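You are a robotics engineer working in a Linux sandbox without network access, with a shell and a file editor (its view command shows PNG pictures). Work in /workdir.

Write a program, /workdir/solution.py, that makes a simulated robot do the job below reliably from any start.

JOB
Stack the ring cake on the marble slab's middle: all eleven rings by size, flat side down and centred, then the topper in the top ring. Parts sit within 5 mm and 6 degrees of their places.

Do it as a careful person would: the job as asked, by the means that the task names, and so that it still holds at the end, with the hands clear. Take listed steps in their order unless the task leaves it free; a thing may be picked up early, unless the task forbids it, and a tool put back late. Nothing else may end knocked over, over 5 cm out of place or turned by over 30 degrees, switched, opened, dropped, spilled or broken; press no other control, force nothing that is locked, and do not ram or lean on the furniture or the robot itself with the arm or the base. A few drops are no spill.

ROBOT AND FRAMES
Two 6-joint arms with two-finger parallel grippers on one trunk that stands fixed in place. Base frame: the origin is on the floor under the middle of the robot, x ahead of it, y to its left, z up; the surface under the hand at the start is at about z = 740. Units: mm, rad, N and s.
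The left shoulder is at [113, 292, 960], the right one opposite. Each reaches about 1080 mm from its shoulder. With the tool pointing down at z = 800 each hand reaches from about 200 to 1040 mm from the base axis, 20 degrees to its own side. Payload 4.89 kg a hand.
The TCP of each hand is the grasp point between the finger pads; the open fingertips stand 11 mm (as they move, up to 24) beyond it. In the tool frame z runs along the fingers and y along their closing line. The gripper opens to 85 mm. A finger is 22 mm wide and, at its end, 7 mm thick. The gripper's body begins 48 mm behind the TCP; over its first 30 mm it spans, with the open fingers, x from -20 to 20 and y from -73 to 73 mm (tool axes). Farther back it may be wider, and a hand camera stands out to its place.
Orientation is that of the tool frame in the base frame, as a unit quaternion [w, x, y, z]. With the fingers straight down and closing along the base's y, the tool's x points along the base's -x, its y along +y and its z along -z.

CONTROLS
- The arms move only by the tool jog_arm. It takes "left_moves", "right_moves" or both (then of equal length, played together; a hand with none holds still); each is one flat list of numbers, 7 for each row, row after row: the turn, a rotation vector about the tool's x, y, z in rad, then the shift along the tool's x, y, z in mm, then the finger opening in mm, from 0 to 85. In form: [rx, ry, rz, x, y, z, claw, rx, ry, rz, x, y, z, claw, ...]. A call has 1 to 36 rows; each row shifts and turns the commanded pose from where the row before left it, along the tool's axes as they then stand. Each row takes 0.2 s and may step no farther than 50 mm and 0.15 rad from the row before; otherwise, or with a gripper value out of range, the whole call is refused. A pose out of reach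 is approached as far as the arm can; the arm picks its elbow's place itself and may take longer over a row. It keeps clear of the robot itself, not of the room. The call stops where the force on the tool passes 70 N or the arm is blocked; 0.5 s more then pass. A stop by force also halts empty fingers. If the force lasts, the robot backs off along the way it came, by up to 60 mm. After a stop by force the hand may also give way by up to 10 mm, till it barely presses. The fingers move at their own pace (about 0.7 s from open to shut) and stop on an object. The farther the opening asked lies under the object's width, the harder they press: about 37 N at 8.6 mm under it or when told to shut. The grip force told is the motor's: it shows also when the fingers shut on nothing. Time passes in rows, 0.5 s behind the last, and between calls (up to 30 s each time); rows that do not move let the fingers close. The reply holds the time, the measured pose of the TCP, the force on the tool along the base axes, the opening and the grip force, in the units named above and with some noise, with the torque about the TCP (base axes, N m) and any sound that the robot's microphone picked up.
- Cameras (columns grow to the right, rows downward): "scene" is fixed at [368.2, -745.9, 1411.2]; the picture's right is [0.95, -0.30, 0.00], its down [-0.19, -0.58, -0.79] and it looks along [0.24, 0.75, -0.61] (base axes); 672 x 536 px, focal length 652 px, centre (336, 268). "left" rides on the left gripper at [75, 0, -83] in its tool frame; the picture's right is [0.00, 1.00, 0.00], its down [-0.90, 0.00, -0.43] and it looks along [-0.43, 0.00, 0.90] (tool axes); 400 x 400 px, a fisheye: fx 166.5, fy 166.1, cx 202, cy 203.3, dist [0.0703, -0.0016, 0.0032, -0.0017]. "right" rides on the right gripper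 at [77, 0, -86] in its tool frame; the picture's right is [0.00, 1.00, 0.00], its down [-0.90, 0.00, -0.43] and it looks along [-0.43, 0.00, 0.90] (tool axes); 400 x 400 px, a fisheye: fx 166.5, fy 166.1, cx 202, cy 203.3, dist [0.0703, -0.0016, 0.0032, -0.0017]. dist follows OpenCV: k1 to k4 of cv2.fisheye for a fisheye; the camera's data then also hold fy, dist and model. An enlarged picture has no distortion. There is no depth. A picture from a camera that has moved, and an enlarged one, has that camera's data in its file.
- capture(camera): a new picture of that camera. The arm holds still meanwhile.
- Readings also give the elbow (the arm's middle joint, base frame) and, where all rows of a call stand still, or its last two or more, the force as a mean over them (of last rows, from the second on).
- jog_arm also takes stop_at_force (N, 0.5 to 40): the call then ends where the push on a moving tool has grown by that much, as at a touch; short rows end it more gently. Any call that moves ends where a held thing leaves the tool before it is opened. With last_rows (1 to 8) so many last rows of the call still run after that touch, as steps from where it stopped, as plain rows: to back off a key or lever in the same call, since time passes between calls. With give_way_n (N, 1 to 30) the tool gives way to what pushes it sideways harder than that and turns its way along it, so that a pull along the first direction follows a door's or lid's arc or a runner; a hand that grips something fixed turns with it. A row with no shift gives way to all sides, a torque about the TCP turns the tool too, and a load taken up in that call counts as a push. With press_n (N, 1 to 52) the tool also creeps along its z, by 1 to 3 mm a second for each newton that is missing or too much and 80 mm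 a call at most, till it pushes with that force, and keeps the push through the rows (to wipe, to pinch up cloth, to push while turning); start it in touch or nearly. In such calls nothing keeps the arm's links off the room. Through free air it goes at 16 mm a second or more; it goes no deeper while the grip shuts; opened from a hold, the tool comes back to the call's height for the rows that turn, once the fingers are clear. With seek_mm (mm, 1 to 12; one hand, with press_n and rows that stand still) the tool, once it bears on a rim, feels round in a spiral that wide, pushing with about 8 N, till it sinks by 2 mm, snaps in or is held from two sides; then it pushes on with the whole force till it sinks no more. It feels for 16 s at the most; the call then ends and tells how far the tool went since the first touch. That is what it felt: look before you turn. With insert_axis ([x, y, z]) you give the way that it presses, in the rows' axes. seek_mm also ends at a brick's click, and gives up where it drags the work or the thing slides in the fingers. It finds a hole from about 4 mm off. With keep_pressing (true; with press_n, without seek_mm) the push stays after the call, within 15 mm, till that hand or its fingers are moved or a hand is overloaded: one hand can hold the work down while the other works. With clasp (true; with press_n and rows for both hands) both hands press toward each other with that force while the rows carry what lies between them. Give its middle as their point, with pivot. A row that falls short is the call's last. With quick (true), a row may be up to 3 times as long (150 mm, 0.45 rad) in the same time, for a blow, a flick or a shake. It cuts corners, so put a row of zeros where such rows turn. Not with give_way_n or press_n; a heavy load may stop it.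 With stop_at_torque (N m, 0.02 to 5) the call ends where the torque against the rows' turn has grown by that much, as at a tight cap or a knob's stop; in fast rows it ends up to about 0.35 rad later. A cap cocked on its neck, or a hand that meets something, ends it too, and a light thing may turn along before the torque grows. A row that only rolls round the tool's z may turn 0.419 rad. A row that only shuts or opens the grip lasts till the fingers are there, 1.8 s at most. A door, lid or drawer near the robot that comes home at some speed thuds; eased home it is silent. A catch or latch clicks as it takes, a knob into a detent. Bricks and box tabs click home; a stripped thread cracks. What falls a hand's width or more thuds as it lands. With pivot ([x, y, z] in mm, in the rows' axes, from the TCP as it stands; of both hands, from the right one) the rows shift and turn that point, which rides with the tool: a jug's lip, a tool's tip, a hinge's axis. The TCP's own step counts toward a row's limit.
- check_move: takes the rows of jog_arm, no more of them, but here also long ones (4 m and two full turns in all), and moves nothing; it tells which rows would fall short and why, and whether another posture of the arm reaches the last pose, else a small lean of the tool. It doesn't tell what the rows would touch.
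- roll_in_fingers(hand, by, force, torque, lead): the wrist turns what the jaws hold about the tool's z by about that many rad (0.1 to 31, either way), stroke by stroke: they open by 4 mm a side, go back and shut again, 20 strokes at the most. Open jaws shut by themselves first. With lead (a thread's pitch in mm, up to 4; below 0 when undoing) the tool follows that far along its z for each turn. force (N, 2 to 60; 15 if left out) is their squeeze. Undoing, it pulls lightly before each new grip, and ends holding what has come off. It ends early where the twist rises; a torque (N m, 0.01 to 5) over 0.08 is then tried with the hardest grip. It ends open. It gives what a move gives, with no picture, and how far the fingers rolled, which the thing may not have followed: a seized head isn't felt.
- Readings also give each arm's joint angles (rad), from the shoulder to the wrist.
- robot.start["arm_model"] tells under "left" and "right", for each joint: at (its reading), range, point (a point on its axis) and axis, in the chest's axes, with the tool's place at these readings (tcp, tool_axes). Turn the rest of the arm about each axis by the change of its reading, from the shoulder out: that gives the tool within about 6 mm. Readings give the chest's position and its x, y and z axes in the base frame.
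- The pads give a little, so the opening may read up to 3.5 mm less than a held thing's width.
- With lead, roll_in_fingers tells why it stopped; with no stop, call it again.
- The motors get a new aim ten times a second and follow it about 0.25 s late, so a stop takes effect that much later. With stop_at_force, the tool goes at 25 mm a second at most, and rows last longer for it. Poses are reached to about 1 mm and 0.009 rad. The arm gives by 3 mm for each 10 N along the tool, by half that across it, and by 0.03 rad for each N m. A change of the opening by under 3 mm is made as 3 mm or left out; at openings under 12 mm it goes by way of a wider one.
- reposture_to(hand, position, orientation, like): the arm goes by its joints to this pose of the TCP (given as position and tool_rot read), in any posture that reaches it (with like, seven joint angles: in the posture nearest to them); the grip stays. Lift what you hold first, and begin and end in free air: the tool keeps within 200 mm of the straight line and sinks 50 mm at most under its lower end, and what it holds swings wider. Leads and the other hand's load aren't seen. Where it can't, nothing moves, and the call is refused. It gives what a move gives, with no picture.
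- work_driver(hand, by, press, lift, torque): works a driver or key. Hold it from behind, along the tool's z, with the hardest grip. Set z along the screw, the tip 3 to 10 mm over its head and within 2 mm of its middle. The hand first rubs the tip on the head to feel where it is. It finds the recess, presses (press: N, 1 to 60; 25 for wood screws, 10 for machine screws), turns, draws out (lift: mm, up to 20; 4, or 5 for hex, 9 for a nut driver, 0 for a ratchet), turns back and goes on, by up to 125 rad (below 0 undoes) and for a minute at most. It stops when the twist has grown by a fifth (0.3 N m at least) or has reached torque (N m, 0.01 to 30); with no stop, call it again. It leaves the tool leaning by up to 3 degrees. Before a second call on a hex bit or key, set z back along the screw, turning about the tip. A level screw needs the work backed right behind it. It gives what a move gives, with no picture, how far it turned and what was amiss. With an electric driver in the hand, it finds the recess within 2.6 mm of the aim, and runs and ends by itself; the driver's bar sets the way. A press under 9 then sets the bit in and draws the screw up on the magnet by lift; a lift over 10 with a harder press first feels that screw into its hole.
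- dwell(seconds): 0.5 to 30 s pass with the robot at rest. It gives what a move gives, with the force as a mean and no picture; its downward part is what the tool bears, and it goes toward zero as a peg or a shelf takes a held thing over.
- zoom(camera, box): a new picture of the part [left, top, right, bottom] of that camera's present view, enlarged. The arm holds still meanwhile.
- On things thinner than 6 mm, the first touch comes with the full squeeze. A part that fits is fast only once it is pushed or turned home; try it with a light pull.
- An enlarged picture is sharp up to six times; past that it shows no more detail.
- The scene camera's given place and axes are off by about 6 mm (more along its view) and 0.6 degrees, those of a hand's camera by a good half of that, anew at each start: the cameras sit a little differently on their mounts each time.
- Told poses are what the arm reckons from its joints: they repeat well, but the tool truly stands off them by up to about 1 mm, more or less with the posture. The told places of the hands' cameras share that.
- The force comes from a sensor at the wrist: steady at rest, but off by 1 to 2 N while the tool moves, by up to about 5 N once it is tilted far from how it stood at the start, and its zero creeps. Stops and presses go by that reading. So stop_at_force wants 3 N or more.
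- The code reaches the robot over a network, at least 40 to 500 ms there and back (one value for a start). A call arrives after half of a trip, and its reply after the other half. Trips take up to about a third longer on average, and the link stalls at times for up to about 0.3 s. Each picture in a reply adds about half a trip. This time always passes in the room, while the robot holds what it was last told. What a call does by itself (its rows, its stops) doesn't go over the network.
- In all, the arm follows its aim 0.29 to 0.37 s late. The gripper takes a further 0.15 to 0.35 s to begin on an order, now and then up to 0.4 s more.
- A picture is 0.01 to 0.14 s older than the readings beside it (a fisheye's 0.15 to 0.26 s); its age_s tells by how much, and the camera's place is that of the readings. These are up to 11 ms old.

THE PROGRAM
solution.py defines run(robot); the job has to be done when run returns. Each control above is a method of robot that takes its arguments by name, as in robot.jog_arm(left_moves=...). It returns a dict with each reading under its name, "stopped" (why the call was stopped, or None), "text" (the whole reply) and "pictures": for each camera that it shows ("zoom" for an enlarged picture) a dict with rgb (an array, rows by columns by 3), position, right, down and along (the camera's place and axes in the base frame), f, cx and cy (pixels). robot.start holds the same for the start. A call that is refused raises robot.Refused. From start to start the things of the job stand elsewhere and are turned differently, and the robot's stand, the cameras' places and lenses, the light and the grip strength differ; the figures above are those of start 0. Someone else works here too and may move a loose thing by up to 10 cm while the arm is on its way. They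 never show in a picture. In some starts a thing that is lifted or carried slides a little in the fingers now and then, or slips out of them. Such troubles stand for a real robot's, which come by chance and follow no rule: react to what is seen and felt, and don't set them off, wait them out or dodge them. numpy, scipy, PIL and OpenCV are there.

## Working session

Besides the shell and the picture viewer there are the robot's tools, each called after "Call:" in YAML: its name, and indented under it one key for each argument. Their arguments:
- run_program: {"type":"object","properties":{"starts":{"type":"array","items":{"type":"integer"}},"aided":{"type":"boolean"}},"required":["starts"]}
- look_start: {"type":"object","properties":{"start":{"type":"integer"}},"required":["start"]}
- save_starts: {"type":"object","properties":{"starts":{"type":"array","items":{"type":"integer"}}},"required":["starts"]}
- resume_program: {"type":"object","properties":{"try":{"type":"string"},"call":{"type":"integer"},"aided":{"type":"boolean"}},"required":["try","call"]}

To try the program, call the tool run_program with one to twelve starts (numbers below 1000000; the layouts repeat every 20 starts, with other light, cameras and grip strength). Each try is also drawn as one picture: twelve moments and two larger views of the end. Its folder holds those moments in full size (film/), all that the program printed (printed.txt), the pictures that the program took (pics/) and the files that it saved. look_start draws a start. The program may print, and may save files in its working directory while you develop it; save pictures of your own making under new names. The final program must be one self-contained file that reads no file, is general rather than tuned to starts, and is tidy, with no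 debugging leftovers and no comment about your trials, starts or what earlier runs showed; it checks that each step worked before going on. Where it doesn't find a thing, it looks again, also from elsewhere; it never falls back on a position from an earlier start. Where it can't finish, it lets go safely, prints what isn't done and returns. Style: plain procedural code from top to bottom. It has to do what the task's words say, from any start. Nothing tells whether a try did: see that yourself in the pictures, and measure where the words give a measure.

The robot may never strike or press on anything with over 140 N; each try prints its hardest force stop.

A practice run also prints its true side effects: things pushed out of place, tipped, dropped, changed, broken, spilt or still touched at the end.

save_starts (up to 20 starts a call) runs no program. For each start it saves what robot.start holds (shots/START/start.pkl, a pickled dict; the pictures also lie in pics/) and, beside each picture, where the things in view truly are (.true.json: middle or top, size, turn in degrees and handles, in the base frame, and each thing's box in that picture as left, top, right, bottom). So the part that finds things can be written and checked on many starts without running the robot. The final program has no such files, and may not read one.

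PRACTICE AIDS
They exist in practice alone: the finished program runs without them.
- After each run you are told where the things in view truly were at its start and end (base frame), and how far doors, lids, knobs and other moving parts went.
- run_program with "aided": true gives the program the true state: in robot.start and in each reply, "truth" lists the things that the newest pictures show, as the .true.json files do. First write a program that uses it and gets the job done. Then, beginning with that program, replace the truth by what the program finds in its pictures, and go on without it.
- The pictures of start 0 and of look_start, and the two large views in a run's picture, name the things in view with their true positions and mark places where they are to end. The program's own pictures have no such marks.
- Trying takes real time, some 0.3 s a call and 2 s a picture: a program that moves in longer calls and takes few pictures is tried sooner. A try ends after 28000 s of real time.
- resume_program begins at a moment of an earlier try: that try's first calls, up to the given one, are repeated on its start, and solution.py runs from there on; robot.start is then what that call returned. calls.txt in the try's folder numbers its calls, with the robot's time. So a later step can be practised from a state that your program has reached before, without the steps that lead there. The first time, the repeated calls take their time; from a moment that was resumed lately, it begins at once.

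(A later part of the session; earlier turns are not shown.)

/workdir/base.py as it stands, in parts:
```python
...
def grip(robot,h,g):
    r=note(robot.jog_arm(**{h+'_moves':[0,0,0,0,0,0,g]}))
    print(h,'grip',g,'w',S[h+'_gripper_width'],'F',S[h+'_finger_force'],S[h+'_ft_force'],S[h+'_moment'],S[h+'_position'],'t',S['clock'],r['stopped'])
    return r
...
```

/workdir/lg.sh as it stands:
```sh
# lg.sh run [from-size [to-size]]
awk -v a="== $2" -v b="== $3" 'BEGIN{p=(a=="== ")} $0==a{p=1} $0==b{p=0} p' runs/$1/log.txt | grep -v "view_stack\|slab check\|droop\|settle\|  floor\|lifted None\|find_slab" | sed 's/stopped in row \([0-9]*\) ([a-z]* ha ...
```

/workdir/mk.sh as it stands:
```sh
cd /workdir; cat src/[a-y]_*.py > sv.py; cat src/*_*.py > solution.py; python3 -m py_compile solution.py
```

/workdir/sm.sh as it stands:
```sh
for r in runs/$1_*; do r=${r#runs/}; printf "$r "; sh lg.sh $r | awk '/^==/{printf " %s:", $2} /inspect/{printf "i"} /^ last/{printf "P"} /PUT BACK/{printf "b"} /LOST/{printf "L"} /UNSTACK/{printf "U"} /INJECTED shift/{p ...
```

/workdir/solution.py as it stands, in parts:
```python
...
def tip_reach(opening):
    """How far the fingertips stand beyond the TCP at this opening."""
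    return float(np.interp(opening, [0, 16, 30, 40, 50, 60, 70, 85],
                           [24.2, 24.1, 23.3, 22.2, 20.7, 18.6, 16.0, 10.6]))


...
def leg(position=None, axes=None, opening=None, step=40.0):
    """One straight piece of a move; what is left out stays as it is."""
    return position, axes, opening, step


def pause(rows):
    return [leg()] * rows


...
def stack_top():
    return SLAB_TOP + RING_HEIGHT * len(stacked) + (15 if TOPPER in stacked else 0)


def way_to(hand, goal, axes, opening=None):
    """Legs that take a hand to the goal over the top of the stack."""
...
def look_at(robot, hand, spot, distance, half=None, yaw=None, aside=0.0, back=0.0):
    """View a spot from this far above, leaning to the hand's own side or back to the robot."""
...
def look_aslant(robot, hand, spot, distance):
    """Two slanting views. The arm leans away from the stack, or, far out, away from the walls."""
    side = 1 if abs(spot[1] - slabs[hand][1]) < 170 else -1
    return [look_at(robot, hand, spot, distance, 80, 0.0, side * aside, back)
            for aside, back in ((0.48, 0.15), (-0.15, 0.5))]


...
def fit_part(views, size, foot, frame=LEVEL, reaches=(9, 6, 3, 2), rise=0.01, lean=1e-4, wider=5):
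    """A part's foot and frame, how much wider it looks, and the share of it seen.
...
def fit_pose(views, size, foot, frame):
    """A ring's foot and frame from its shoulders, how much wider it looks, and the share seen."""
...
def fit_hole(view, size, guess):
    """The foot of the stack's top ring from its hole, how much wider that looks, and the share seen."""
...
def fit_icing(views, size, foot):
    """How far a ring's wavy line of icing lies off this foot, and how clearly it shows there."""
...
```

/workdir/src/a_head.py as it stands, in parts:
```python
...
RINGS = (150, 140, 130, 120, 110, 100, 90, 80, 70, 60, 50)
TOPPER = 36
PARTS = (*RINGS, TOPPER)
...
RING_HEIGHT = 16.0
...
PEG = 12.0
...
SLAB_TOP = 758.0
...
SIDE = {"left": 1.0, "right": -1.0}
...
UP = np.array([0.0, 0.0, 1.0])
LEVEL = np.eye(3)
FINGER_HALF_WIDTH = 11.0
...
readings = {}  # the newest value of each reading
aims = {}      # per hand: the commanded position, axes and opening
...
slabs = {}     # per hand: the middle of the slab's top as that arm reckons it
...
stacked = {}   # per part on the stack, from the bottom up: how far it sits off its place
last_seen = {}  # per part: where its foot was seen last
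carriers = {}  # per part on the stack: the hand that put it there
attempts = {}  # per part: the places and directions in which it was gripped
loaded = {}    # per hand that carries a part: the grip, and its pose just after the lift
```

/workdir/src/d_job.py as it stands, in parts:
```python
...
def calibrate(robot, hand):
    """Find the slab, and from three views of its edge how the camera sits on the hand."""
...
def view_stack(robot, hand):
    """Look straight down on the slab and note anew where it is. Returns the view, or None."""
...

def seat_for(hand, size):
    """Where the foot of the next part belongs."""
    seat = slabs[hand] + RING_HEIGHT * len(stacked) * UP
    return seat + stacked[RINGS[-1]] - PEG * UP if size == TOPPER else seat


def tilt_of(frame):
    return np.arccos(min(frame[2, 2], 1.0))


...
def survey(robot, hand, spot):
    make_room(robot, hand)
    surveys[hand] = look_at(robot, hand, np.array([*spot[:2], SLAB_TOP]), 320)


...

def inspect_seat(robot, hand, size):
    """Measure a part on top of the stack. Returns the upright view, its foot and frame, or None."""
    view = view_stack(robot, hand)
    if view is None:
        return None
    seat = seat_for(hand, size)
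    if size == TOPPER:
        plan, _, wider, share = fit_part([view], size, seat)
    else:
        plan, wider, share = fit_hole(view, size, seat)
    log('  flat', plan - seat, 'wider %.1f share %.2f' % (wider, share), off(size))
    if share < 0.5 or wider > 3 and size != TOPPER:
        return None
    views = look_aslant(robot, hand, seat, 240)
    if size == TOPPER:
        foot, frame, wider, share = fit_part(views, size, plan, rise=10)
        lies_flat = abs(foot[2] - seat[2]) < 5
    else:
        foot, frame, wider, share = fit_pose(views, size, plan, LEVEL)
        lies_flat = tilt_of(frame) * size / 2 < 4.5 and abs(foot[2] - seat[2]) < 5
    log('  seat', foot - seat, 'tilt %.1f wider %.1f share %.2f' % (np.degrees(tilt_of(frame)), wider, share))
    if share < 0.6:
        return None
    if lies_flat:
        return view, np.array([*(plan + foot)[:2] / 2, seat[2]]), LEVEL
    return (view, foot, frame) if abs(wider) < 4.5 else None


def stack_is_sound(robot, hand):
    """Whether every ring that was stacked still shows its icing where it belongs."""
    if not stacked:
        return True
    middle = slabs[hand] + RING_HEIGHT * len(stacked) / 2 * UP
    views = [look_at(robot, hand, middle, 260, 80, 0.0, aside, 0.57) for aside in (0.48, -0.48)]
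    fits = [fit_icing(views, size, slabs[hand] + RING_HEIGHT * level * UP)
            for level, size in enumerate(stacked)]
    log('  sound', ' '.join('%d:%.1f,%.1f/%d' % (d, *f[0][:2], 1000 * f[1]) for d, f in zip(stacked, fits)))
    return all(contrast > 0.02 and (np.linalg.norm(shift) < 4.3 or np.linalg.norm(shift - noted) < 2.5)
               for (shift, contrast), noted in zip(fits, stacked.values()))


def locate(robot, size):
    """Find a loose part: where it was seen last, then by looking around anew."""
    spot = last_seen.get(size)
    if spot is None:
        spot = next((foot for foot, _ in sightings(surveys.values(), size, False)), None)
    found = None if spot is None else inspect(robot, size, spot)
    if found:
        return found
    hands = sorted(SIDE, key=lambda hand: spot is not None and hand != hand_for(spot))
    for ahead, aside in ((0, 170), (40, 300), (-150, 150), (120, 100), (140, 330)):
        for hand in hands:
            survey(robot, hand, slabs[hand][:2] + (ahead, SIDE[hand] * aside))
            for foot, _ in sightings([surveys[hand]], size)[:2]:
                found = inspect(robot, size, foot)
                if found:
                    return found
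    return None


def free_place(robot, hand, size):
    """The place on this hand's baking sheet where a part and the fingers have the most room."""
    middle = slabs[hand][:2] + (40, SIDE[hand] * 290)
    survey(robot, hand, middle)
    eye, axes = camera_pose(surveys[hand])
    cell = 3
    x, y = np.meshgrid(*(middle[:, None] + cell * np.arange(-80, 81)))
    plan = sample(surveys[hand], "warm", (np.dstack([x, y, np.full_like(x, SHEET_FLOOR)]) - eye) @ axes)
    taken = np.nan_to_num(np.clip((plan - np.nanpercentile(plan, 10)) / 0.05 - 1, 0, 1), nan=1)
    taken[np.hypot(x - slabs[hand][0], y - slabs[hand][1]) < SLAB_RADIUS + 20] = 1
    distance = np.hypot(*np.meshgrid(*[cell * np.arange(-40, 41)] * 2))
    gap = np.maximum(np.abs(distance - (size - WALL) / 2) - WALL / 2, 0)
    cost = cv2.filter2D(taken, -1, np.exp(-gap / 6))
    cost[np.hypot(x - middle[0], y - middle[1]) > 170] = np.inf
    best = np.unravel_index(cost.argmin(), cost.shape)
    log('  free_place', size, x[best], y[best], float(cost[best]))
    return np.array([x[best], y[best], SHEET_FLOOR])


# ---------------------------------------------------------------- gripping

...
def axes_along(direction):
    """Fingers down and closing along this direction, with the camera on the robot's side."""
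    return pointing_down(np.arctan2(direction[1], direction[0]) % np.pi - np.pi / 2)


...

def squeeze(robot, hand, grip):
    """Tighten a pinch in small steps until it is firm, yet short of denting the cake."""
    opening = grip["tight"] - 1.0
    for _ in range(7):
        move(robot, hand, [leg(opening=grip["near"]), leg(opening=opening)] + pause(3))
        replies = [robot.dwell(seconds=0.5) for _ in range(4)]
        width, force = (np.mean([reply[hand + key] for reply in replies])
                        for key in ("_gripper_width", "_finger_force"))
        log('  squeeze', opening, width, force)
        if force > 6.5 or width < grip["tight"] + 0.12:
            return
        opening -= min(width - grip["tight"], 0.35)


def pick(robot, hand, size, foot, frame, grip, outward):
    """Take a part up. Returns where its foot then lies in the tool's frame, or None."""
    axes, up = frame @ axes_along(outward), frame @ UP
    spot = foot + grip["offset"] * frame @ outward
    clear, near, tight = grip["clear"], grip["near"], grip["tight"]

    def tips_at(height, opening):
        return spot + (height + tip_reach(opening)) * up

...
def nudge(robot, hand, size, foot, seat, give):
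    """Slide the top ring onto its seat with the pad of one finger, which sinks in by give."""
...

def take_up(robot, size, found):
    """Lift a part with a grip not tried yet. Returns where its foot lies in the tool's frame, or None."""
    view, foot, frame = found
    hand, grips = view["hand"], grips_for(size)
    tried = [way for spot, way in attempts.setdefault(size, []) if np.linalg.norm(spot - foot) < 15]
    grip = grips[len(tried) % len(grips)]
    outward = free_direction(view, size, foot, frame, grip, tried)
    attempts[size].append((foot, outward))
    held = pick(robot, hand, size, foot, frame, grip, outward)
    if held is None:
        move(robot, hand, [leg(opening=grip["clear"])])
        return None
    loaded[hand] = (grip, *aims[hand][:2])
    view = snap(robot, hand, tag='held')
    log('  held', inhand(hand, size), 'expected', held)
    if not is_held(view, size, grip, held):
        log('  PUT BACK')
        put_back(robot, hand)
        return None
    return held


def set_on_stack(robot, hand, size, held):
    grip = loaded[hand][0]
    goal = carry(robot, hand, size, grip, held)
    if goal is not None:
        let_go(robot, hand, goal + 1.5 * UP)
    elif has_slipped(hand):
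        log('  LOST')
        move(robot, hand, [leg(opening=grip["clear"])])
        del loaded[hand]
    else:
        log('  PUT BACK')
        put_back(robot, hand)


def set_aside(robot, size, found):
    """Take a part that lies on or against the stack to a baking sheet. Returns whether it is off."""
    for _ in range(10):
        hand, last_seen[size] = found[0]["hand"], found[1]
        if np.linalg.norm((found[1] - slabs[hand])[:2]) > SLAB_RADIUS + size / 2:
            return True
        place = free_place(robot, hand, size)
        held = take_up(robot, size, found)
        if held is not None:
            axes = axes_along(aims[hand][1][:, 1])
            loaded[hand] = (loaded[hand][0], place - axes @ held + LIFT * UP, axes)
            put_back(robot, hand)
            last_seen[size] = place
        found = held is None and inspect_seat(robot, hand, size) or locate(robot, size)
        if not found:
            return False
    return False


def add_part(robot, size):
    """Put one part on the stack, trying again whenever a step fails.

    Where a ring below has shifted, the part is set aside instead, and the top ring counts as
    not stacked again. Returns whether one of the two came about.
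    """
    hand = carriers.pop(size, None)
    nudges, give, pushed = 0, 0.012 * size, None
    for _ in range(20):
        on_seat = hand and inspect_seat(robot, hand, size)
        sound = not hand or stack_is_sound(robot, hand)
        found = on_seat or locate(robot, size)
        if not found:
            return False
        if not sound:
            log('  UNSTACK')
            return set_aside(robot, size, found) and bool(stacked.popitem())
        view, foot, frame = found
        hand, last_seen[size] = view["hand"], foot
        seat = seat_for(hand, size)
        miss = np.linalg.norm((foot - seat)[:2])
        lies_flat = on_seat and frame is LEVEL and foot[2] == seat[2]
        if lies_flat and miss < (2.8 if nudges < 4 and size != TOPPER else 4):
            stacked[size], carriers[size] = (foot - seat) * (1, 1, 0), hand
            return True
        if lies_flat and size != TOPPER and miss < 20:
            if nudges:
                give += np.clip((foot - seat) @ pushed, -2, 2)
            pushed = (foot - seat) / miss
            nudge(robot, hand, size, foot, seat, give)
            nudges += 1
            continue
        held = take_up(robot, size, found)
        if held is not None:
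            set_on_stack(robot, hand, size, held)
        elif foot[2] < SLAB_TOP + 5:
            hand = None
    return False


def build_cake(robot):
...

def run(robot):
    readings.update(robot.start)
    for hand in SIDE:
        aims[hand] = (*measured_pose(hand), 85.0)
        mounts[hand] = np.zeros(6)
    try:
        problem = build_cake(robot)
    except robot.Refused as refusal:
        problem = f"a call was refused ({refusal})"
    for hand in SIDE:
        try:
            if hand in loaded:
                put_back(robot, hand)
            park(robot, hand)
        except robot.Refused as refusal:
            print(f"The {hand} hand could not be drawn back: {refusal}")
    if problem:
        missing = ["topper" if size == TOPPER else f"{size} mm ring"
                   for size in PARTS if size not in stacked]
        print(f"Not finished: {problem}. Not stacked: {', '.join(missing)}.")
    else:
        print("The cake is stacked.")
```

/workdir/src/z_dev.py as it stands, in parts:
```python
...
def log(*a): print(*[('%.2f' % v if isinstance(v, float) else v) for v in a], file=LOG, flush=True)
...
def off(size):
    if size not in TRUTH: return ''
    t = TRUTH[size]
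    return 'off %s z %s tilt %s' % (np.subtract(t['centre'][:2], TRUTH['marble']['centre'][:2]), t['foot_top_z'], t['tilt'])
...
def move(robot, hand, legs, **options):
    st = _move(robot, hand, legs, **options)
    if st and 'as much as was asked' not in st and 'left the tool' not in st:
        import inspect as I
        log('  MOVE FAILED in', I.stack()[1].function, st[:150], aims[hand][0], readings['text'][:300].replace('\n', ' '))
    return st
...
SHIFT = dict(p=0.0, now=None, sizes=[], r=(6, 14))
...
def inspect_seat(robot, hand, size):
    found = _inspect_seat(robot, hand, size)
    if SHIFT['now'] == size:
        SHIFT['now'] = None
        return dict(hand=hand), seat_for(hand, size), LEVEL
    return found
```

```bash
cd /workdir; cp -r src src_old5; python3 - <<'EOF'
import re
p='src/d_job.py'; s=open(p).read()
def cut(name, nxt):
    global s
    a=s.index('def '+name+'('); b=s.index(nxt, a+5)
    old=s[a:b]; return a,b
def put(name, nxt, new):
    global s
    a,b=cut(name,nxt); s=s[:a]+new+s[b:]
put('free_place', '# ---------------------------------------------------------------- gripping', '')
put('set_aside', 'def add_part', '')
put('stack_is_sound', 'def locate', '''def shifted_rings(robot, hand, most, least_contrast):
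    """The stacked rings whose icing lies more than so far off its place or does not show there."""
    middle = slabs[hand] + RING_HEIGHT * len(stacked) / 2 * UP
    views = [look_at(robot, hand, middle, 260, 80, 0.0, aside, 0.57) for aside in (0.48, -0.48)]
    fits = {size: fit_icing(views, size, place_of(hand, size)) for size in stacked if size != TOPPER}
    log('  sound', ' '.join('%d:%.1f,%.1f/%d' % (d, *f[0][:2], 1000 * f[1]) for d, f in fits.items()))
    return {size: shift for size, (shift, contrast) in fits.items()
            if contrast < least_contrast or np.linalg.norm(shift) > most}


''')
put('seat_for', 'def tilt_of', '''def place_of(hand, size):
    """Where the foot of a part belongs. The topper follows the top ring."""
    place = slabs[hand] + RING_HEIGHT * PARTS.index(size) * UP
    return place + stacked[RINGS[-1]] - PEG * UP if size == TOPPER else place


''')
s=s.replace('seat_for(', 'place_of(')
put('squeeze', 'def pick', '''def squeeze(robot, hand, grip):
    """Tighten a pinch until it is firm, yet short of denting the cake."""
    opening = grip["tight"] - 1.2
    for _ in range(3):
        move(robot, hand, [leg(opening=grip["near"]), leg(opening=opening)] + pause(3))
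        replies = [robot.dwell(seconds=0.5) for _ in range(2)]
        excess = min(reply[hand + "_gripper_width"] for reply in replies) - grip["tight"]
        force = max(reply[hand + "_finger_force"] for reply in replies)
        log('  squeeze', opening, excess + grip["tight"], force)
        if excess < 0.2 or force > 6.5:
            return
        opening -= min(1.5 * excess, 1.0)


''')
put('nudge', 'def take_up', '''def nudge(robot, hand, size, outward, run_up, give):
    """Push a ring on the stack onto its place with the edges of both fingers, which sink in by give."""
    opening = 16.0
    distance = np.sqrt(size ** 2 - opening ** 2) / 2 + FINGER_HALF_WIDTH
    touch = place_of(hand, size) + distance * outward + (4 + tip_reach(opening)) * UP
    start = touch + run_up * outward
    above = np.array([*start[:2], stack_top() + 55])
    move(robot, hand, way_to(hand, above, axes_along(np.cross(UP, outward)), opening) + pause(1))
    if not move(robot, hand, [leg(start, step=5)], stop_at_force=4):
        move(robot, hand, [leg(touch - give * outward, step=2), leg()], stop_at_force=6)
    log('  nudged', readings['stopped'], readings[hand + '_ft_force'])
    clear = aims[hand][0] + 6 * outward
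    move(robot, hand, [leg(clear), leg([*clear[:2], above[2]], step=15)])


def straighten(robot, hand):
    """Centre one of the two top rings from four sides if it has shifted. Returns whether one had."""
    shifted = shifted_rings(robot, hand, 4.0, 0.03)
    for size in list(stacked)[-2:]:
        if size in shifted:
            log('  STRAIGHTEN', size, off(size))
            first = np.arctan2(shifted[size][1], shifted[size][0])
            for angle in first + np.array([0, 0.5, -0.5, 1]) * np.pi:
                nudge(robot, hand, size, np.array([np.cos(angle), np.sin(angle), 0]), 28, 0.015 * size)
            stacked[size] = np.zeros(3)
            return True
    return False


''')
s=s.replace('goal + 1.5 * UP', 'goal + 3.5 * UP')
put('add_part', 'def run(', '''def add_part(robot, size):
    """Put one part on the stack, trying again whenever a step fails. Returns whether it sits there."""
    hand, pushed = None, None
    repairs, nudges, give = 0, 0, 0.012 * size
    for _ in range(24):
        on_place = hand and inspect_top(robot, hand, size)
        found = on_place or locate(robot, size)
        if not found:
            return False
        view, foot, frame = found
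        hand, last_seen[size] = view["hand"], foot
        offset = (foot - place_of(hand, size)) * (1, 1, 0)
        miss = np.linalg.norm(offset)
        seated = miss < 25 and lies_flat(hand, size, foot, frame)
        if seated and stacked and repairs < 3 and straighten(robot, hand):
            repairs += 1
        elif seated and on_place and miss < (2.8 if nudges < 4 and size != TOPPER else 4):
            stacked[size] = offset
            return True
        elif seated and size != TOPPER:
            if nudges:
                give += np.clip(offset @ pushed, -2, 2)
            pushed = offset / miss
            nudge(robot, hand, size, pushed, miss + 8, give)
            nudges += 1
        else:
            held = take_up(robot, size, found)
            if held is not None:
                set_on_stack(robot, hand, size, held)
            elif foot[2] < SLAB_TOP + 5:
                hand = None
    return False


def build_cake(robot):
    """Stack all parts. Returns what went wrong, or None."""
    for hand in ("right", "left"):
        if not calibrate(robot, hand):
            return "the marble slab was not found"
        survey(robot, hand, slabs[hand][:2] + (40, SIDE[hand] * 290))
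    for size in PARTS:
        log('==', size)
        if not add_part(robot, size):
            log('GAVE UP')
            return "a part could not be found or seated"
    return None


''')
s=s.replace('def inspect_seat(', 'def inspect_top(')
a=s.index('def inspect_top('); b=s.index('def shifted_rings')
s=s[:a]+'''def lies_flat(hand, size, foot, frame):
    """Whether a part lies level at the height of its place."""
    return tilt_of(frame) * size / 2 < 4.5 and abs(foot[2] - place_of(hand, size)[2]) < 5


def inspect_top(robot, hand, size):
    """Measure a part on top of the stack. Returns the upright view, its foot and frame, or None."""
    view = view_stack(robot, hand)
    if view is None:
        return None
    place = place_of(hand, size)
    if size == TOPPER:
        plan, _, wider, share = fit_part([view], size, place)
    else:
        plan, wider, share = fit_hole(view, size, place)
    log('  flat', plan - place, 'wider %.1f share %.2f' % (wider, share), off(size))
    if share < 0.5 or wider > 3 and size != TOPPER:
        return None
    views = look_aslant(robot, hand, place, 240)
    if size == TOPPER:
        foot, frame, wider, share = fit_part(views, size, plan, rise=10)
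    else:
        foot, frame, wider, share = fit_pose(views, size, plan, LEVEL)
    log('  seat', foot - place, 'tilt %.1f wider %.1f share %.2f' % (np.degrees(tilt_of(frame)), wider, share))
    if share < 0.6:
        return None
    if lies_flat(hand, size, foot, frame):
        return view, np.array([*(plan + foot)[:2] / 2, place[2]]), LEVEL
    return (view, foot, frame) if abs(wider) < 4.5 else None


'''+s[b:]
open(p,'w').write(s)
p='src/a_head.py'; s=open(p).read()
s=s.replace('carriers = {}  # per part on the stack: the hand that put it there\n','')
open(p,'w').write(s)
p='src/z_dev.py'; s=open(p).read()
s=s.replace('inspect_seat','inspect_top').replace('seat_for','place_of')
s+='''
_straighten = straighten
def straighten(robot, hand):
    return False if SHIFT.pop('skip', 0) else _straighten(robot, hand)
'''
s=s.replace("        SHIFT['now'] = None\n","        SHIFT['now'] = None; SHIFT['skip'] = bool(stacked)\n")
open(p,'w').write(s)
EOF
sed -i 's|/UNSTACK/{printf "U"}|/STRAIGHTEN/{printf "S"}|' sm.sh
sh mk.sh; cat >> solution.py <<'EOF'
SHIFT['sizes']=[140,110,80,60]; SHIFT['r']=(6,20)
EOF
grep -n "seat" src/d_job.py | head -20
```

```text
151:    log('  seat', foot - place, 'tilt %.1f wider %.1f share %.2f' % (np.degrees(tilt_of(frame)), wider, share))
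355:    """Bring a held part over its seat. Returns the hand's position that seats it, or None."""
463:        seated = miss < 25 and lies_flat(hand, size, foot, frame)
464:        if seated and stacked and repairs < 3 and straighten(robot, hand):
466:        elif seated and on_place and miss < (2.8 if nudges < 4 and size != TOPPER else 4):
469:        elif seated and size != TOPPER:
494:            return "a part could not be found or seated"
```

Call:
run_program:
  starts: [114,115,116]
  aided: true

```text
start 114: the program ran to its end; ended at 2013 s after 924 calls; force stops 0; side effects: none; picture: runs/063_start114/film.png
truly, at the start (base frame, mm): marble cake slab middle [575.0, -65.0, 749.0], turned -83.0 degrees; cake ring middle [698.0, 272.0, 752.0], turned 89.0 degrees; cake ring middle [698.0, -421.0, 752.0], turned 130.0 degrees; cake ring middle [572.0, 143.0, 752.0], turned 169.0 degrees; cake ring middle [568.0, -281.0, 752.0], turned -150.0 degrees; cake ring middle [714.0, -271.0, 752.0], turned -110.0 degrees; cake ring middle [740.0, 118.0, 752.0], turned 97.0 degrees; cake ring middle [563.0, -455.0, 752.0], turned -30.0 degrees; cake ring middle [528.0, 294.0, 752.0], turned -93.0 degrees; cake ring middle [698.0, 272.0, 752.0], turned 49.0 degrees; cake ring middle [698.0, -421.0, 752.0], turned 90.0 degrees; cake ring middle [572.0, 143.0, 752.0], turned 129.0 degrees; chocolate topper middle [513.0, -371.0, 765.0], turned 90.0 degrees; black baking sheet middle [638.0, -355.0, 744.0], turned -90.0 degrees; grey baking sheet middle [639.0, 212.0, 744.0], turned -91.0 degrees
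truly, at the end (base frame, mm): marble cake slab middle [575.0, -65.0, 749.0], turned -83.0 degrees; cake ring middle [564.0, -24.0, 766.0], turned 60.0 degrees; cake ring middle [572.0, -65.0, 782.0], turned 152.0 degrees; cake ring middle [578.0, -141.0, 778.0], turned 171.0 degrees; cake ring middle [575.0, -87.0, 803.0], turned -172.0 degrees; cake ring middle [572.0, -59.0, 801.0], turned -107.0 degrees; cake ring middle [570.0, -50.0, 815.0], turned 110.0 degrees; cake ring middle [564.0, 4.0, 794.0], turned -13.0 degrees; cake ring middle [587.0, 74.0, 768.0], turned -131.0 degrees; cake ring middle [569.0, -43.0, 812.0], turned -16.0 degrees; cake ring middle [698.0, -422.0, 752.0], turned 90.0 degrees; cake ring middle [584.0, 200.0, 752.0], turned 159.0 degrees; chocolate topper middle [513.0, -373.0, 765.0], turned 90.0 degrees; black baking sheet middle [638.0, -356.0, 744.0], turned -90.0 degrees; grey baking sheet middle [639.0, 212.0, 744.0], turned -91.0 degrees
Not finished: a part could not be found or seated. Not stacked: 70 mm ring, 60 mm ring, 50 mm ring, topper.

start 115: the program ran to its end; ended at 1274 s after 566 calls; force stops 0; side effects: none; picture: runs/063_start115/film.png
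truly, at the start (base frame, mm): marble cake slab middle [745.0, 39.0, 749.0], turned -95.0 degrees; cake ring middle [849.0, 377.0, 752.0], turned 90.0 degrees; cake ring middle [848.0, -321.0, 752.0], turned 130.0 degrees; cake ring middle [725.0, 246.0, 752.0], turned 170.0 degrees; cake ring middle [718.0, -181.0, 752.0], turned -150.0 degrees; cake ring middle [864.0, -171.0, 752.0], turned -110.0 degrees; cake ring middle [873.0, 227.0, 752.0], turned -70.0 degrees; cake ring middle [713.0, -355.0, 752.0], turned -30.0 degrees; cake ring middle [703.0, 406.0, 752.0], turned 10.0 degrees; cake ring middle [849.0, 377.0, 752.0], turned 50.0 degrees; cake ring middle [848.0, -321.0, 752.0], turned 90.0 degrees; cake ring middle [725.0, 246.0, 752.0], turned 130.0 degrees; chocolate topper middle [663.0, -271.0, 765.0], turned 90.0 degrees; grey baking sheet middle [791.0, 317.0, 744.0], turned -90.0 degrees; black baking sheet middle [788.0, -255.0, 744.0], turned -90.0 degrees
truly, at the end (base frame, mm): marble cake slab middle [745.0, 39.0, 749.0], turned -95.0 degrees; cake ring middle [744.0, 40.0, 766.0], turned 90.0 degrees; cake ring middle [746.0, 41.0, 782.0], turned 128.0 degrees; cake ring middle [746.0, 40.0, 798.0], turned 170.0 degrees; cake ring middle [746.0, 37.0, 814.0], turned -151.0 degrees; cake ring middle [745.0, 37.0, 830.0], turned -112.0 degrees; cake ring middle [745.0, 39.0, 846.0], turned -73.0 degrees; cake ring middle [748.0, 38.0, 862.0], turned -31.0 degrees; cake ring middle [747.0, 39.0, 878.0], turned 7.0 degrees; cake ring middle [745.0, 38.0, 894.0], turned 45.0 degrees; cake ring middle [756.0, 48.0, 910.0], turned 91.0 degrees; cake ring middle [745.0, 40.0, 926.0], turned 129.0 degrees; chocolate topper middle [663.0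, -271.0, 765.0], turned 90.0 degrees; grey baking sheet middle [791.0, 317.0, 744.0], turned -90.0 degrees; black baking sheet middle [788.0, -255.0, 744.0], turned -90.0 degrees
Not finished: a part could not be found or seated. Not stacked: 50 mm ring, topper.

start 116: the program ran to its end; ended at 907 s after 417 calls; force stops 0; side effects: none; picture: runs/063_start116/film.png
truly, at the start (base frame, mm): marble cake slab middle [577.0, 41.0, 749.0], turned -91.0 degrees; cake ring middle [696.0, 384.0, 752.0], turned 88.0 degrees; cake ring middle [692.0, -332.0, 752.0], turned 128.0 degrees; cake ring middle [568.0, 258.0, 752.0], turned 168.0 degrees; cake ring middle [568.0, -187.0, 752.0], turned -152.0 degrees; cake ring middle [714.0, -183.0, 752.0], turned -112.0 degrees; cake ring middle [715.0, 233.0, 752.0], turned -72.0 degrees; cake ring middle [556.0, -360.0, 752.0], turned -32.0 degrees; cake ring middle [551.0, 418.0, 752.0], turned 8.0 degrees; cake ring middle [696.0, 384.0, 752.0], turned 48.0 degrees; cake ring middle [692.0, -332.0, 752.0], turned 88.0 degrees; cake ring middle [568.0, 258.0, 752.0], turned 128.0 degrees; chocolate topper middle [509.0, -274.0, 765.0], turned 88.0 degrees; grey baking sheet middle [636.0, 326.0, 744.0], turned -92.0 degrees; black baking sheet middle [635.0, -263.0, 744.0], turned -92.0 degrees; ring cake leaflet middle [918.0, 8.0, 873.0], turned -88.0 degrees
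truly, at the end (base frame, mm): marble cake slab middle [577.0, 41.0, 749.0], turned -91.0 degrees; cake ring middle [579.0, 41.0, 766.0], turned 88.0 degrees; cake ring middle [673.0, 156.0, 760.0], turned -151.0 degrees; cake ring middle [578.0, 39.0, 782.0], turned -30.0 degrees; cake ring middle [568.0, -187.0, 752.0], turned -152.0 degrees; cake ring middle [714.0, -183.0, 752.0], turned -112.0 degrees; cake ring middle [737.0, 290.0, 752.0], turned -87.0 degrees; cake ring middle [556.0, -360.0, 752.0], turned -32.0 degrees; cake ring middle [551.0, 418.0, 752.0], turned 8.0 degrees; cake ring middle [696.0, 384.0, 752.0], turned 48.0 degrees; cake ring middle [692.0, -332.0, 752.0], turned 88.0 degrees; cake ring middle [568.0, 258.0, 752.0], turned 128.0 degrees; chocolate topper middle [509.0, -274.0, 765.0], turned 88.0 degrees; grey baking sheet middle [636.0, 326.0, 744.0], turned -92.0 degrees; black baking sheet middle [635.0, -263.0, 744.0], turned -92.0 degrees; yellow prep bowl middle [546.0, -713.0, 764.0], turned 90.0 degrees
Not finished: a part could not be found or seated. Not stacked: 130 mm ring, 120 mm ring, 110 mm ring, 100 mm ring, 90 mm ring, 80 mm ring, 70 mm ring, 60 mm ring, 50 mm ring, topper.
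```

```bash
cd /workdir; sh sm.sh 063; sh lg.sh 063_start116 | head -75 | cut -c1-130
```

```text
063_start114  150:. 140:iP#ofs 130:iPofsSnnnnfi!fiPofsSnnnnfsSnnnnfinfsPlfsnfsPlfsnfsnfs 120:iPbiPofsSnnnnfiPbiPofsSnnnnfsSnnnnfsnfs 110:iP#ofs 100:iPofsSnnnnfsSnnnnfsSnnnnfsnfs 90:. 80:iP#of 70:iPofsPbfsPofsSnnnnfiPofiiiiiiiiiiiiiiiiii GAVEUP
063_start115 ! 150:. 140:iP#ofs 130:iPofsSnnnnfsnfs 120:. 110:!iP#ofs 100:iPofsSnnnnfsSnnnnfs!nfsSnnnnfsnfs 90:. 80:iP#of 70:iPofsSnnnnfsnfs 60:iP#of 50:iPofiii!!!iii GAVEUP
063_start116  150:. 140:iP#ofs 130:iPofsSnnnnfsSnnnnfiiiiiiiiiiPofsPolfiPofsiiiiiiiiiiiii GAVEUP
right calib [-3.5 1.4 -0.7] [5.4 2.6 1.3] share 1.00 err [ 1. -0.8]
left calib [ 2.7 -1.5 -1.2] [ -1.9 -10.1 -4.9] share 1.00 err [-0.6 -0.3]
== 150
 inspect 150 left [694.6 383.7 743.1] tilt 0.3 wider 0.3 share 1.00 err [-1.4 -0.3 -0.9] tt 0
 last pinch dir 154 ph -2 [ 1.7 -0.1 -0. ] wider 0.3 share 0.68 err [ 0.3 -0.4]
 squeeze 12.98 14.30 4.90
 held true [ 0.3 -67.1 20.8] tilt 3 
 over None w14.3 F4.6 true [ 0.3 -67.5 22. ] tilt 1 off [ 0. -1.] z [821.0, 841.0] tilt 1
 down None [0. 0. 0.] [-0.2, 0.6, -0.7] w14.3 F4.9
 flat [ 1.1 -1. 0. ] wider 0.8 share 1.00 off [ 1. -1.] z [758.0, 774.0] tilt 0
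 seat [ 1.1 -0.9 -1.3] tilt 0.5 wider 0.7 share 1.00
== 140
 inspect 140 right [ 692.7 -332.3 744.1] tilt 0.3 wider -0.3 share 1.00 err [ 0.7 -0.3 0.1] tt 0
 last pinch dir -141 ph 1 [ 0.6 -0.4 0. ] wider 1.3 share 0.65 err [ 1.4 -0.8]
 squeeze 13.08 14.30 4.60
 held true [-0.6 61.4 19.3] tilt 2 
 INJECTED shift [-14.2 3.8]
 over None w14.3 F4.5 true [-0.2 61.9 18.3] tilt 1 off [-13. 3.] z [837.0, 856.0] tilt 1
 down None [0. 0. 0.] [0.1, -0.3, -0.3] w14.3 F4.1
 flat [-7.6 1. 0. ] wider -9.6 share 0.59 off [-13. 3.] z [774.0, 790.0] tilt 0
 seat [-10.5 2.3 2.6] tilt 0.8 wider -2.4 share 0.69
== 130
 inspect 130 left [567. 257.6 743.2] tilt 0.6 wider 0.3 share 1.00 err [-1. -0.5 -0.8] tt 0
 last pinch dir -145 ph 2 [ 0.6 -0.2 0. ] wider 1.1 share 0.79 err [-0.4 -0.7]
 squeeze 13.20 14.30 4.80
 held true [ 0.9 57.2 17.7] tilt 1 
 over None w14.3 F4.2 true [ 0.4 56.8 18.6] tilt 1 off [-1. 0.] z [848.0, 867.0] tilt 1
 down None [0. 0. 0.] [-0.1, -0.3, -0.4] w14.3 F4.8
 flat [-6.6 -0.2 0. ] wider -6.3 share 0.71 off [-3. -3.] z [790.0, 806.0] tilt 0
 seat [-3.5 -2.4 -0.9] tilt 0.3 wider 0.3 share 0.98
 sound 150:0.7,-0.7/22 140:8.0,0.7/13
 STRAIGHTEN 150 off [ 1. -1.] z [758.0, 774.0] tilt 0
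 nudged None [0.5, -0.4, 0.4]
 nudged None [0.9, 1.0, -0.1]
 nudged None [-1.0, -0.8, -0.1]
 nudged None [0.1, 0.8, -0.1]
 flat [ 1.2 -2.6 0. ] wider -6.3 share 0.72 off [ 5. -5.] z [790.0, 806.0] tilt 0
 seat [ 4.3 -4.5 -0.8] tilt 0.3 wider 0.1 share 1.00
 sound 150:2.0,0.7/34 140:-5.3,0.7/81
 STRAIGHTEN 140 off [-5. 0.] z [774.0, 790.0] tilt 0
 nudged None [-0.3, 0.6, -0.6]
 nudged None [0.1, 0.0, -0.6]
 nudged None [-0.1, 0.6, -0.4]
 nudged None [0.3, 0.2, -0.4]
 flat [1.9 0.6 0. ] wider 10.6 share 1.00 off [-169. 205.] z [740.0, 756.0] tilt 0
 inspect 130 right [674.1 154.3 751.2] tilt 6.9 wider 10.9 share 1.00 err [266.3 -90.8 11.2] tt 0
 inspect 130 left [672. 154.7 751.8] tilt 6.6 wider 10.0 share 1.00 err [264.3 -90.4 11.7] tt 0
 inspect 130 left [672.1 154.7 751.4] tilt 6.5 wider 10.3 share 1.00 err [264.4 -90.4 11.3] tt 0
 inspect 130 left [672.1 154.5 751.7] tilt 6.6 wider 10.2 share 1.00 err [264.3 -90.6 11.6] tt 0
 inspect 130 right [674.1 154.3 751.2] tilt 6.9 wider 11.0 share 1.00 err [266.4 -90.7 11.2] tt 0
 inspect 130 left [672. 154.8 751.7] tilt 6.5 wider 10.0 share 1.00 err [264.3 -90.4 11.6] tt 0
 inspect: nothing at [581.9 72.4 790. ]
 inspect 130 right [674.1 154.3 751.3] tilt 6.8 wider 10.8 share 1.00 err [266.4 -90.8 11.3] tt 0
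 inspect 130 left [672.2 154.5 751.4] tilt 6.6 wider 10.3 share 1.00 err [264.4 -90.6 11.3] tt 0
 inspect 130 left [407.5 245.7 738.9] tilt 0.9 wider 0.0 share 1.00 err [-0.6 -0.3 -1.1] tt 0
 last pinch dir 172 ph 2 [1.8 0.7 0. ] wider 0.9 share 0.70 err [1.4 0.5]
 squeeze 13.20 14.30 4.50
 held true [ -0.7 -56.5 18.4] tilt 0 
 over None w14.3 F4.6 true [ -0.6 -57.2 17.6] tilt 2 off [0. 0.] z [848.0, 869.0] tilt 2
 down None [0. 0. 0.] [-0.2, 0.4, -1.2] w14.3 F4.7
 flat [ 1.6 -5.9 0. ] wider -3.9 share 1.00 off [ 2. -7.] z [774.0, 790.0] tilt 0
 seat [ 1.2 -6. -16.1] tilt 0.7 wider -0.4 share 0.96
 last pinch dir -28 ph 1 [ 0.9 -0.4 0. ] wider -0.8 share 0.65 err [-0.5 0.2]
 squeeze 13.20 14.30 4.80
 held true [-1.5 56.1 20.5] tilt 1 
 over None w14.3 F4.6 true [-0.7 56.3 20.6] tilt 2 off [0. 0.] z [847.0, 867.0] tilt 2
 down LEFT1 [ 1.2 1.1 52.4] [0.3, 0.2, -1.4] w14.1 F3.4
 flat [2. 0.5 0. ] wider 10.8 share 0.71 off [18. -9.] z [774.0, 790.0] tilt 0
 inspect 130 right [596.1 31.8 773.4] tilt 0.1 wider 0.4 share 0.96 err [ 1.1 -0.3 -0.6] tt 0
 last pinch dir -97 ph 1 [0.5 0.2 0. ] wider 0.6 share 0.51 err [ 1.7 -0.1]
 squeeze 13.20 14.30 4.70
 held true [ 1.4 58.6 19. ] tilt 1 
 over None w14.3 F4.2 true [ 1.2 58.5 18.7] tilt 2 off [0. 1.] z [849.0, 869.0] tilt 2
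 down None [0. 0. 0.] [-0.2, -0.5, -0.1] w14.3 F4.7
 flat [ 1.6 -1.4 0. ] wider -3.8 share 1.00 off [ 1. -2.] z [774.0, 790.0] tilt 0
```

```bash
cd /workdir; sh lg.sh 063_start115 130 90 | grep -v "nudged None\|squeeze\|held true\|down None" | cut -c1-130;  sh lg.sh 063_start115 50 | grep -v "nudged None\|squeeze\|held true\|down None" | cut -c1-130 | head -14; sh lg.sh 063_start114 130 120 | grep -v "nudged None\|squeeze\|held true\|down None" | cut -c1-130
```

```text
== 130
 inspect 130 left [724. 246.7 742.6] tilt 0.2 wider 1.0 share 1.00 err [-1. 0.7 -1.4] tt 0
 last pinch dir -31 ph 2 [-0.1 -0.4 0. ] wider 0.5 share 0.82 err [-1.1 0.3]
 over None w13.9 F4.3 true [ 0.2 56.5 17.5] tilt 2 off [0. 0.] z [847.0, 869.0] tilt 2
 flat [ 4.1 -0.1 0. ] wider -6.4 share 0.68 off [ 1. -2.] z [790.0, 806.0] tilt 0
 seat [ 0. -2.3 -1.3] tilt 0.6 wider 0.2 share 0.92
 sound 150:-0.7,0.0/57 140:8.0,4.0/28
 STRAIGHTEN 140 off [11. 5.] z [774.0, 790.0] tilt 0
 flat [-2.2 -0.9 0. ] wider -0.1 share 1.00 off [-2. -1.] z [790.0, 806.0] tilt 0
 seat [-3. -1.5 -1.5] tilt 0.1 wider 0.8 share 0.99
 sound 150:-0.7,0.0/62 140:0.0,2.0/86
 flat [0.5 0.5 0. ] wider 0.7 share 1.00 off [1. 1.] z [790.0, 806.0] tilt 0
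 seat [ 0.2 0.7 -1.6] tilt 0.0 wider 1.0 share 1.00
 sound 150:-0.7,0.0/61 140:0.0,2.7/91
== 120
 inspect 120 right [ 718.7 -181.7 743.8] tilt 0.5 wider 0.0 share 1.00 err [ 0.7 -0.8 -0.2] tt 0
 last spread dir 80 ph 5 [-0.5 -0.8 0. ] wider -1.1 share 0.71 err [ 0.2 -1.5]
 is_held [ 0.6 -2.9 -1.2] share 0.60
 over None w79.7 F0.0 true [ 1.2 -0.8 10.1] tilt 0 off [ 0. -2.] z [835.0, 851.0] tilt 0
 flat [ 0.1 -2. 0. ] wider -0.2 share 1.00 off [ 1. -2.] z [806.0, 822.0] tilt 0
 seat [-0.5 -2. -0.5] tilt 1.0 wider -0.6 share 0.99
 sound 150:0.0,0.7/41 140:0.7,2.0/73 130:0.0,1.3/78
== 110
 MOVE FAILED in look_at the pose was not reached [ 905. -149.2 891.1] clock: 395.2 left_position: [449.5, 380.9, 996.1] left_
 inspect 110 right [ 864.4 -171.7 744.1] tilt 0.3 wider -0.0 share 1.00 err [ 0.3 -0.7 0.1] tt 0
 last spread dir 130 ph -8 [ 0.3 -1. 0. ] wider 1.0 share 0.68 err [ 0.7 -1.7]
 is_held [-0.1 -1.9 0.8] share 0.58
 INJECTED shift [-8.5 12.4]
 over None w69.6 F0.2 true [-0. -0.3 12.7] tilt 0 off [-7. 11.] z [851.0, 867.0] tilt 0
 flat [-4.2 6.2 0. ] wider -11.3 share 0.56 off [-6. 12.] z [822.0, 838.0] tilt 0
 seat [-6.9 12.2 -1.1] tilt 1.1 wider -0.2 share 0.92
== 100
 inspect 100 left [872. 227. 742.5] tilt 0.5 wider 0.9 share 1.00 err [-1. -0.1 -1.5] tt 0
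 last spread dir 90 ph 2 [ 0.7 -0.3 -0. ] wider 0.6 share 0.75 err [-0.3 -0.3]
 is_held [ 0.7 -0.1 -0.7] share 0.70
 over None w59.3 F0.0 true [ 0.9 1.4 14.6] tilt 1 off [-1. 2.] z [866.0, 883.0] tilt 1
 flat [-3.3 4.5 0. ] wider -5.4 share 0.72 off [-1. 2.] z [838.0, 854.0] tilt 0
 seat [-2.2 1.7 -1.1] tilt 0.5 wider 0.5 share 0.98
 sound 150:-0.7,0.7/57 140:-0.7,2.7/92 130:-0.7,0.7/93 120:-1.3,-2.0/61 110:-8.0,8.0/24
 STRAIGHTEN 110 off [-6. 12.] z [822.0, 838.0] tilt 0
 flat [-1.6 -3.5 0. ] wider -0.0 share 1.00 off [-1. -3.] z [838.0, 854.0] tilt 0
 seat [-2. -3.7 -1.3] tilt 0.5 wider 0.6 share 1.00
 sound 150:-0.7,0.0/56 140:-0.7,2.7/84 130:-0.7,0.7/92 120:-0.7,-2.0/86 110:-4.0,0.7/102
 STRAIGHTEN 110 off [-3. 1.] z [822.0, 838.0] tilt 0
 flat [-1.9 -4.5 0. ] wider -0.1 share 1.00 off [-1. -4.] z [838.0, 854.0] tilt 0
 seat [-2.3 -4.7 -1.3] tilt 0.4 wider 0.7 share 1.00
 MOVE FAILED in look_at the pose was not reached [715.7 -46. 961.3] clock: 632.3 left_position: [715.7, -46.0, 961.3] left_to
 sound 150:-0.7,0.0/50 140:-0.7,2.7/77 130:-0.7,0.7/86 120:-0.7,-3.3/77 110:-4.0,0.0/92
 flat [ 0.5 -0.2 0. ] wider 0.1 share 1.00 off [1. 0.] z [838.0, 854.0] tilt 0
 seat [ 0.2 -0. -1.2] tilt 0.4 wider 0.7 share 1.00
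 sound 150:-0.7,0.0/58 140:0.0,2.0/86 130:0.0,0.0/93 120:-0.7,-2.0/88 110:-4.0,-0.7/109
 STRAIGHTEN 110 off [-3. 0.] z [822.0, 838.0] tilt 0
 flat [ 2.8 -1.8 0. ] wider 0.2 share 1.00 off [ 4. -1.] z [838.0, 854.0] tilt 0
 seat [ 2.5 -1.6 -1.4] tilt 0.2 wider 0.8 share 1.00
 flat [-0.2 -0.1 0. ] wider 0.5 share 1.00 off [0. 0.] z [838.0, 854.0] tilt 0
 seat [-0.6 -0.2 -1.5] tilt 0.4 wider 0.8 share 1.00
== 50
 inspect 50 left [724.3 246.6 742.6] tilt 0.6 wider 1.1 share 1.00 err [-0.6 0.5 -1.4] tt 0
 last around dir -90 ph 5 [ 0.7 0.1 -0. ] wider -0.0 share 0.91 err [-0. 0.6]
 is_held [-0.7 0.3 0.8] share 0.89
 over None w45.6 F1.6 true [ 0. 0.4 14.9] tilt 0 off [0. 1.] z [947.0, 963.0] tilt 0
 flat [-1.6 -1.4 0. ] wider 4.0 share 0.90 off [0. 1.] z [918.0, 934.0] tilt 0
 inspect: nothing at [724.3 246.6 744. ]
 inspect 50 right [829.2 6.1 758.6] tilt 68.9 wider 0.0 share 0.00 err [ 91.6 -33.3 -164.5] tt 0
 inspect: nothing at [ 654.6 -277.6 744. ]
 MOVE FAILED in look_at the pose was not reached [ 910.6 -267.8 1036.4] clock: 1170.6 left_position: [451.3, 381.8, 999.4] le
 MOVE FAILED in look_at the pose was not reached [ 952. -242.8 1021.7] clock: 1173.7 left_position: [451.4, 381.6, 999.4] lef
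 MOVE FAILED in look_at the pose was not reached [ 959.1 -218.3 1016. ] clock: 1175.3 left_position: [451.2, 381.8, 999.4] le
 inspect 50 right [1001.4 -122.9 759.4] tilt 10.4 wider -0.7 share 0.56 err [ 257.2 -164.1 -158.7] tt 0
 inspect 50 right [718.3 11.9 735.4] tilt 5.7 wider 4.7 share 0.28 err [ -26.1 -27.7 -182.7] tt 0
== 130
 inspect 130 left [572.3 142.5 743.6] tilt 0.6 wider 0.2 share 1.00 err [ 0.2 -0.5 -0.4] tt 0
 last pinch dir -144 ph 2 [1.6 0.2 0. ] wider 1.5 share 0.65 err [ 1.9 -0.3]
 over None w14.4 F5.7 true [ 0.6 54.9 19.5] tilt 2 off [-2. -1.] z [845.0, 868.0] tilt 2
 flat [2.3 3. 0. ] wider -7.2 share 0.65 off [-2. 0.] z [790.0, 806.0] tilt 0
 seat [-1.7 0.2 0.1] tilt 0.9 wider -0.8 share 0.77
 sound 150:-0.7,0.7/55 140:8.0,6.7/24
 STRAIGHTEN 140 off [9. 8.] z [774.0, 790.0] tilt 0
 nudged stopped in row 5 (left hand): the force on the tool changed by as much as was asked; the commanded pose now lies on t
 flat [-18.2 -9.6 0. ] wider 3.7 share 0.85 off [-29. -75.] z [735.0, 826.0] tilt 32
 inspect 130 left [ 546. -135.8 774. ] tilt 31.7 wider -0.0 share 0.93 err [ 0.3 0. -0.2] tt 32
 MOVE FAILED in pick the pose was not reached [ 501.6 -178.5 867.6] clock: 291.8 left_position: [501.6, -178.5, 867.6] left_t
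 flat [-18. -9.5 0. ] wider 3.6 share 0.85 off [-29. -75.] z [735.0, 826.0] tilt 32
 inspect 130 right [ 545.2 -135. 772.8] tilt 31.9 wider 0.5 share 0.90 err [-0.5 0.8 -1.4] tt 32
 last pinch dir -135 ph 3 [ 1. 0.5 -0. ] wider 0.8 share 0.59 err [0.3 5.5]
 over None w14.4 F5.7 true [ 0.1 57.2 16.7] tilt 3 off [0. 1.] z [848.0, 875.0] tilt 3
 flat [0.1 2.9 0. ] wider 0.8 share 0.91 off [0. 3.] z [790.0, 806.0] tilt 0
 seat [-0.6 2.8 -0.9] tilt 1.0 wider -0.0 share 0.93
 sound 150:-8.0,-6.0/15 140:8.0,0.7/10
 STRAIGHTEN 150 off [-38. 26.] z [758.0, 774.0] tilt 0
 nudged stopped in row 12 (right hand): the force on the tool changed by as much as was asked; the commanded pose now lies on
 flat [3.1 5.3 0. ] wider -4.1 share 0.68 off [6. 6.] z [790.0, 806.0] tilt 0
 seat [ 5.2 6.7 -1.3] tilt 1.0 wider 0.1 share 0.89
 sound 150:7.3,1.3/17 140:-4.0,1.3/70
 STRAIGHTEN 150 off [-28. 35.] z [758.0, 774.0] tilt 0
 nudged stopped in row 12 (right hand): the force on the tool changed by as much as was asked; the commanded pose now lies on
 flat [9. 5.4 0. ] wider 10.0 share 0.56 off [22. 11.] z [790.0, 806.0] tilt 0
 inspect 130 left [597. -54.2 789.4] tilt 0.2 wider -0.2 share 0.84 err [-0.1 -0.2 -0.6] tt 0
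 flat [4.5 1.2 0. ] wider -8.5 share 0.65 off [ 0. -3.] z [790.0, 806.0] tilt 0
 seat [-1.4 1.3 5.4] tilt 0.9 wider -2.8 share 0.72
 last pinch dir 33 ph -6 [ 2.6 -2.4 0. ] wider -1.1 share 0.38 err [1.3 1.5]
 lifted LEFT4 w12.8 F0.0
 flat [3.5 3.6 0. ] wider -7.3 share 0.65 off [-1. 1.] z [790.0, 806.0] tilt 0
 seat [-1.1 2.7 1.5] tilt 0.7 wider -1.1 share 0.76
 flat [-3.5 -3.2 0. ] wider 0.9 share 0.90 off [-3. -3.] z [790.0, 806.0] tilt 0
 seat [-4.6 -1. 3.5] tilt 4.0 wider 1.5 share 0.78
 last pinch dir 13 ph 1 [ 2.4 -1.9 0. ] wider 0.8 share 0.44 err [ 0.8 -0.5]
 lifted LEFT5 w12.8 F0.1
 flat [-4.5 -4.6 0. ] wider 0.9 share 0.91 off [-4. -5.] z [790.0, 806.0] tilt 0
 seat [-4.3 -4.5 -1.2] tilt 0.7 wider 0.3 share 0.85
 flat [3.8 3.1 0. ] wider -6.7 share 0.66 off [0. 1.] z [790.0, 806.0] tilt 0
 seat [-0.7 1.7 1.7] tilt 1.0 wider -0.4 share 0.75
 flat [3.9 3.2 0. ] wider -6.8 share 0.68 off [0. 1.] z [790.0, 806.0] tilt 0
 seat [-0.8 2.2 2. ] tilt 0.9 wider -0.6 share 0.79
```

```bash
cd /workdir; python3 - <<'EOF'
import re
for r in ('063_start116','063_start114'):
    L=[l.split() for l in open(f'runs/{r}/calls.txt')]
    s=''.join({'jog_arm':'j','zoom':'z','capture':'c','dwell':'d'}.get(l[3] if len(l)>3 else '','?') for l in L)
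    print(r,[(m.start()+1,m.end()) for m in re.finditer('j{5,}',s) if m.end()-m.start()>12][:6]); print(L[:2])
EOF
grep -n "nudged" runs/063_start114/log.txt | head -4 | cut -c1-250
```

```text
063_start116 [(107, 123), (133, 149)]
[['1', '1.8', 's', 'jog_arm'], ['2', '4.4', 's', 'jog_arm']]
063_start114 [(116, 131), (179, 194), (204, 219), (348, 364), (415, 431), (441, 457)]
[['1', '2.2', 's', 'jog_arm'], ['2', '5.7', 's', 'jog_arm']]
56:  nudged None [0.4, 0.1, 0.4]
57:  nudged None [-0.7, 0.1, 0.3]
58:  nudged None [-0.3, -0.4, 0.6]
59:  nudged stopped in row 5 (left hand): the force on the tool changed by as much as was asked; the commanded pose now lies on the row's line, as far along as the tool got [-0.5, -0.6, 0.8]
```

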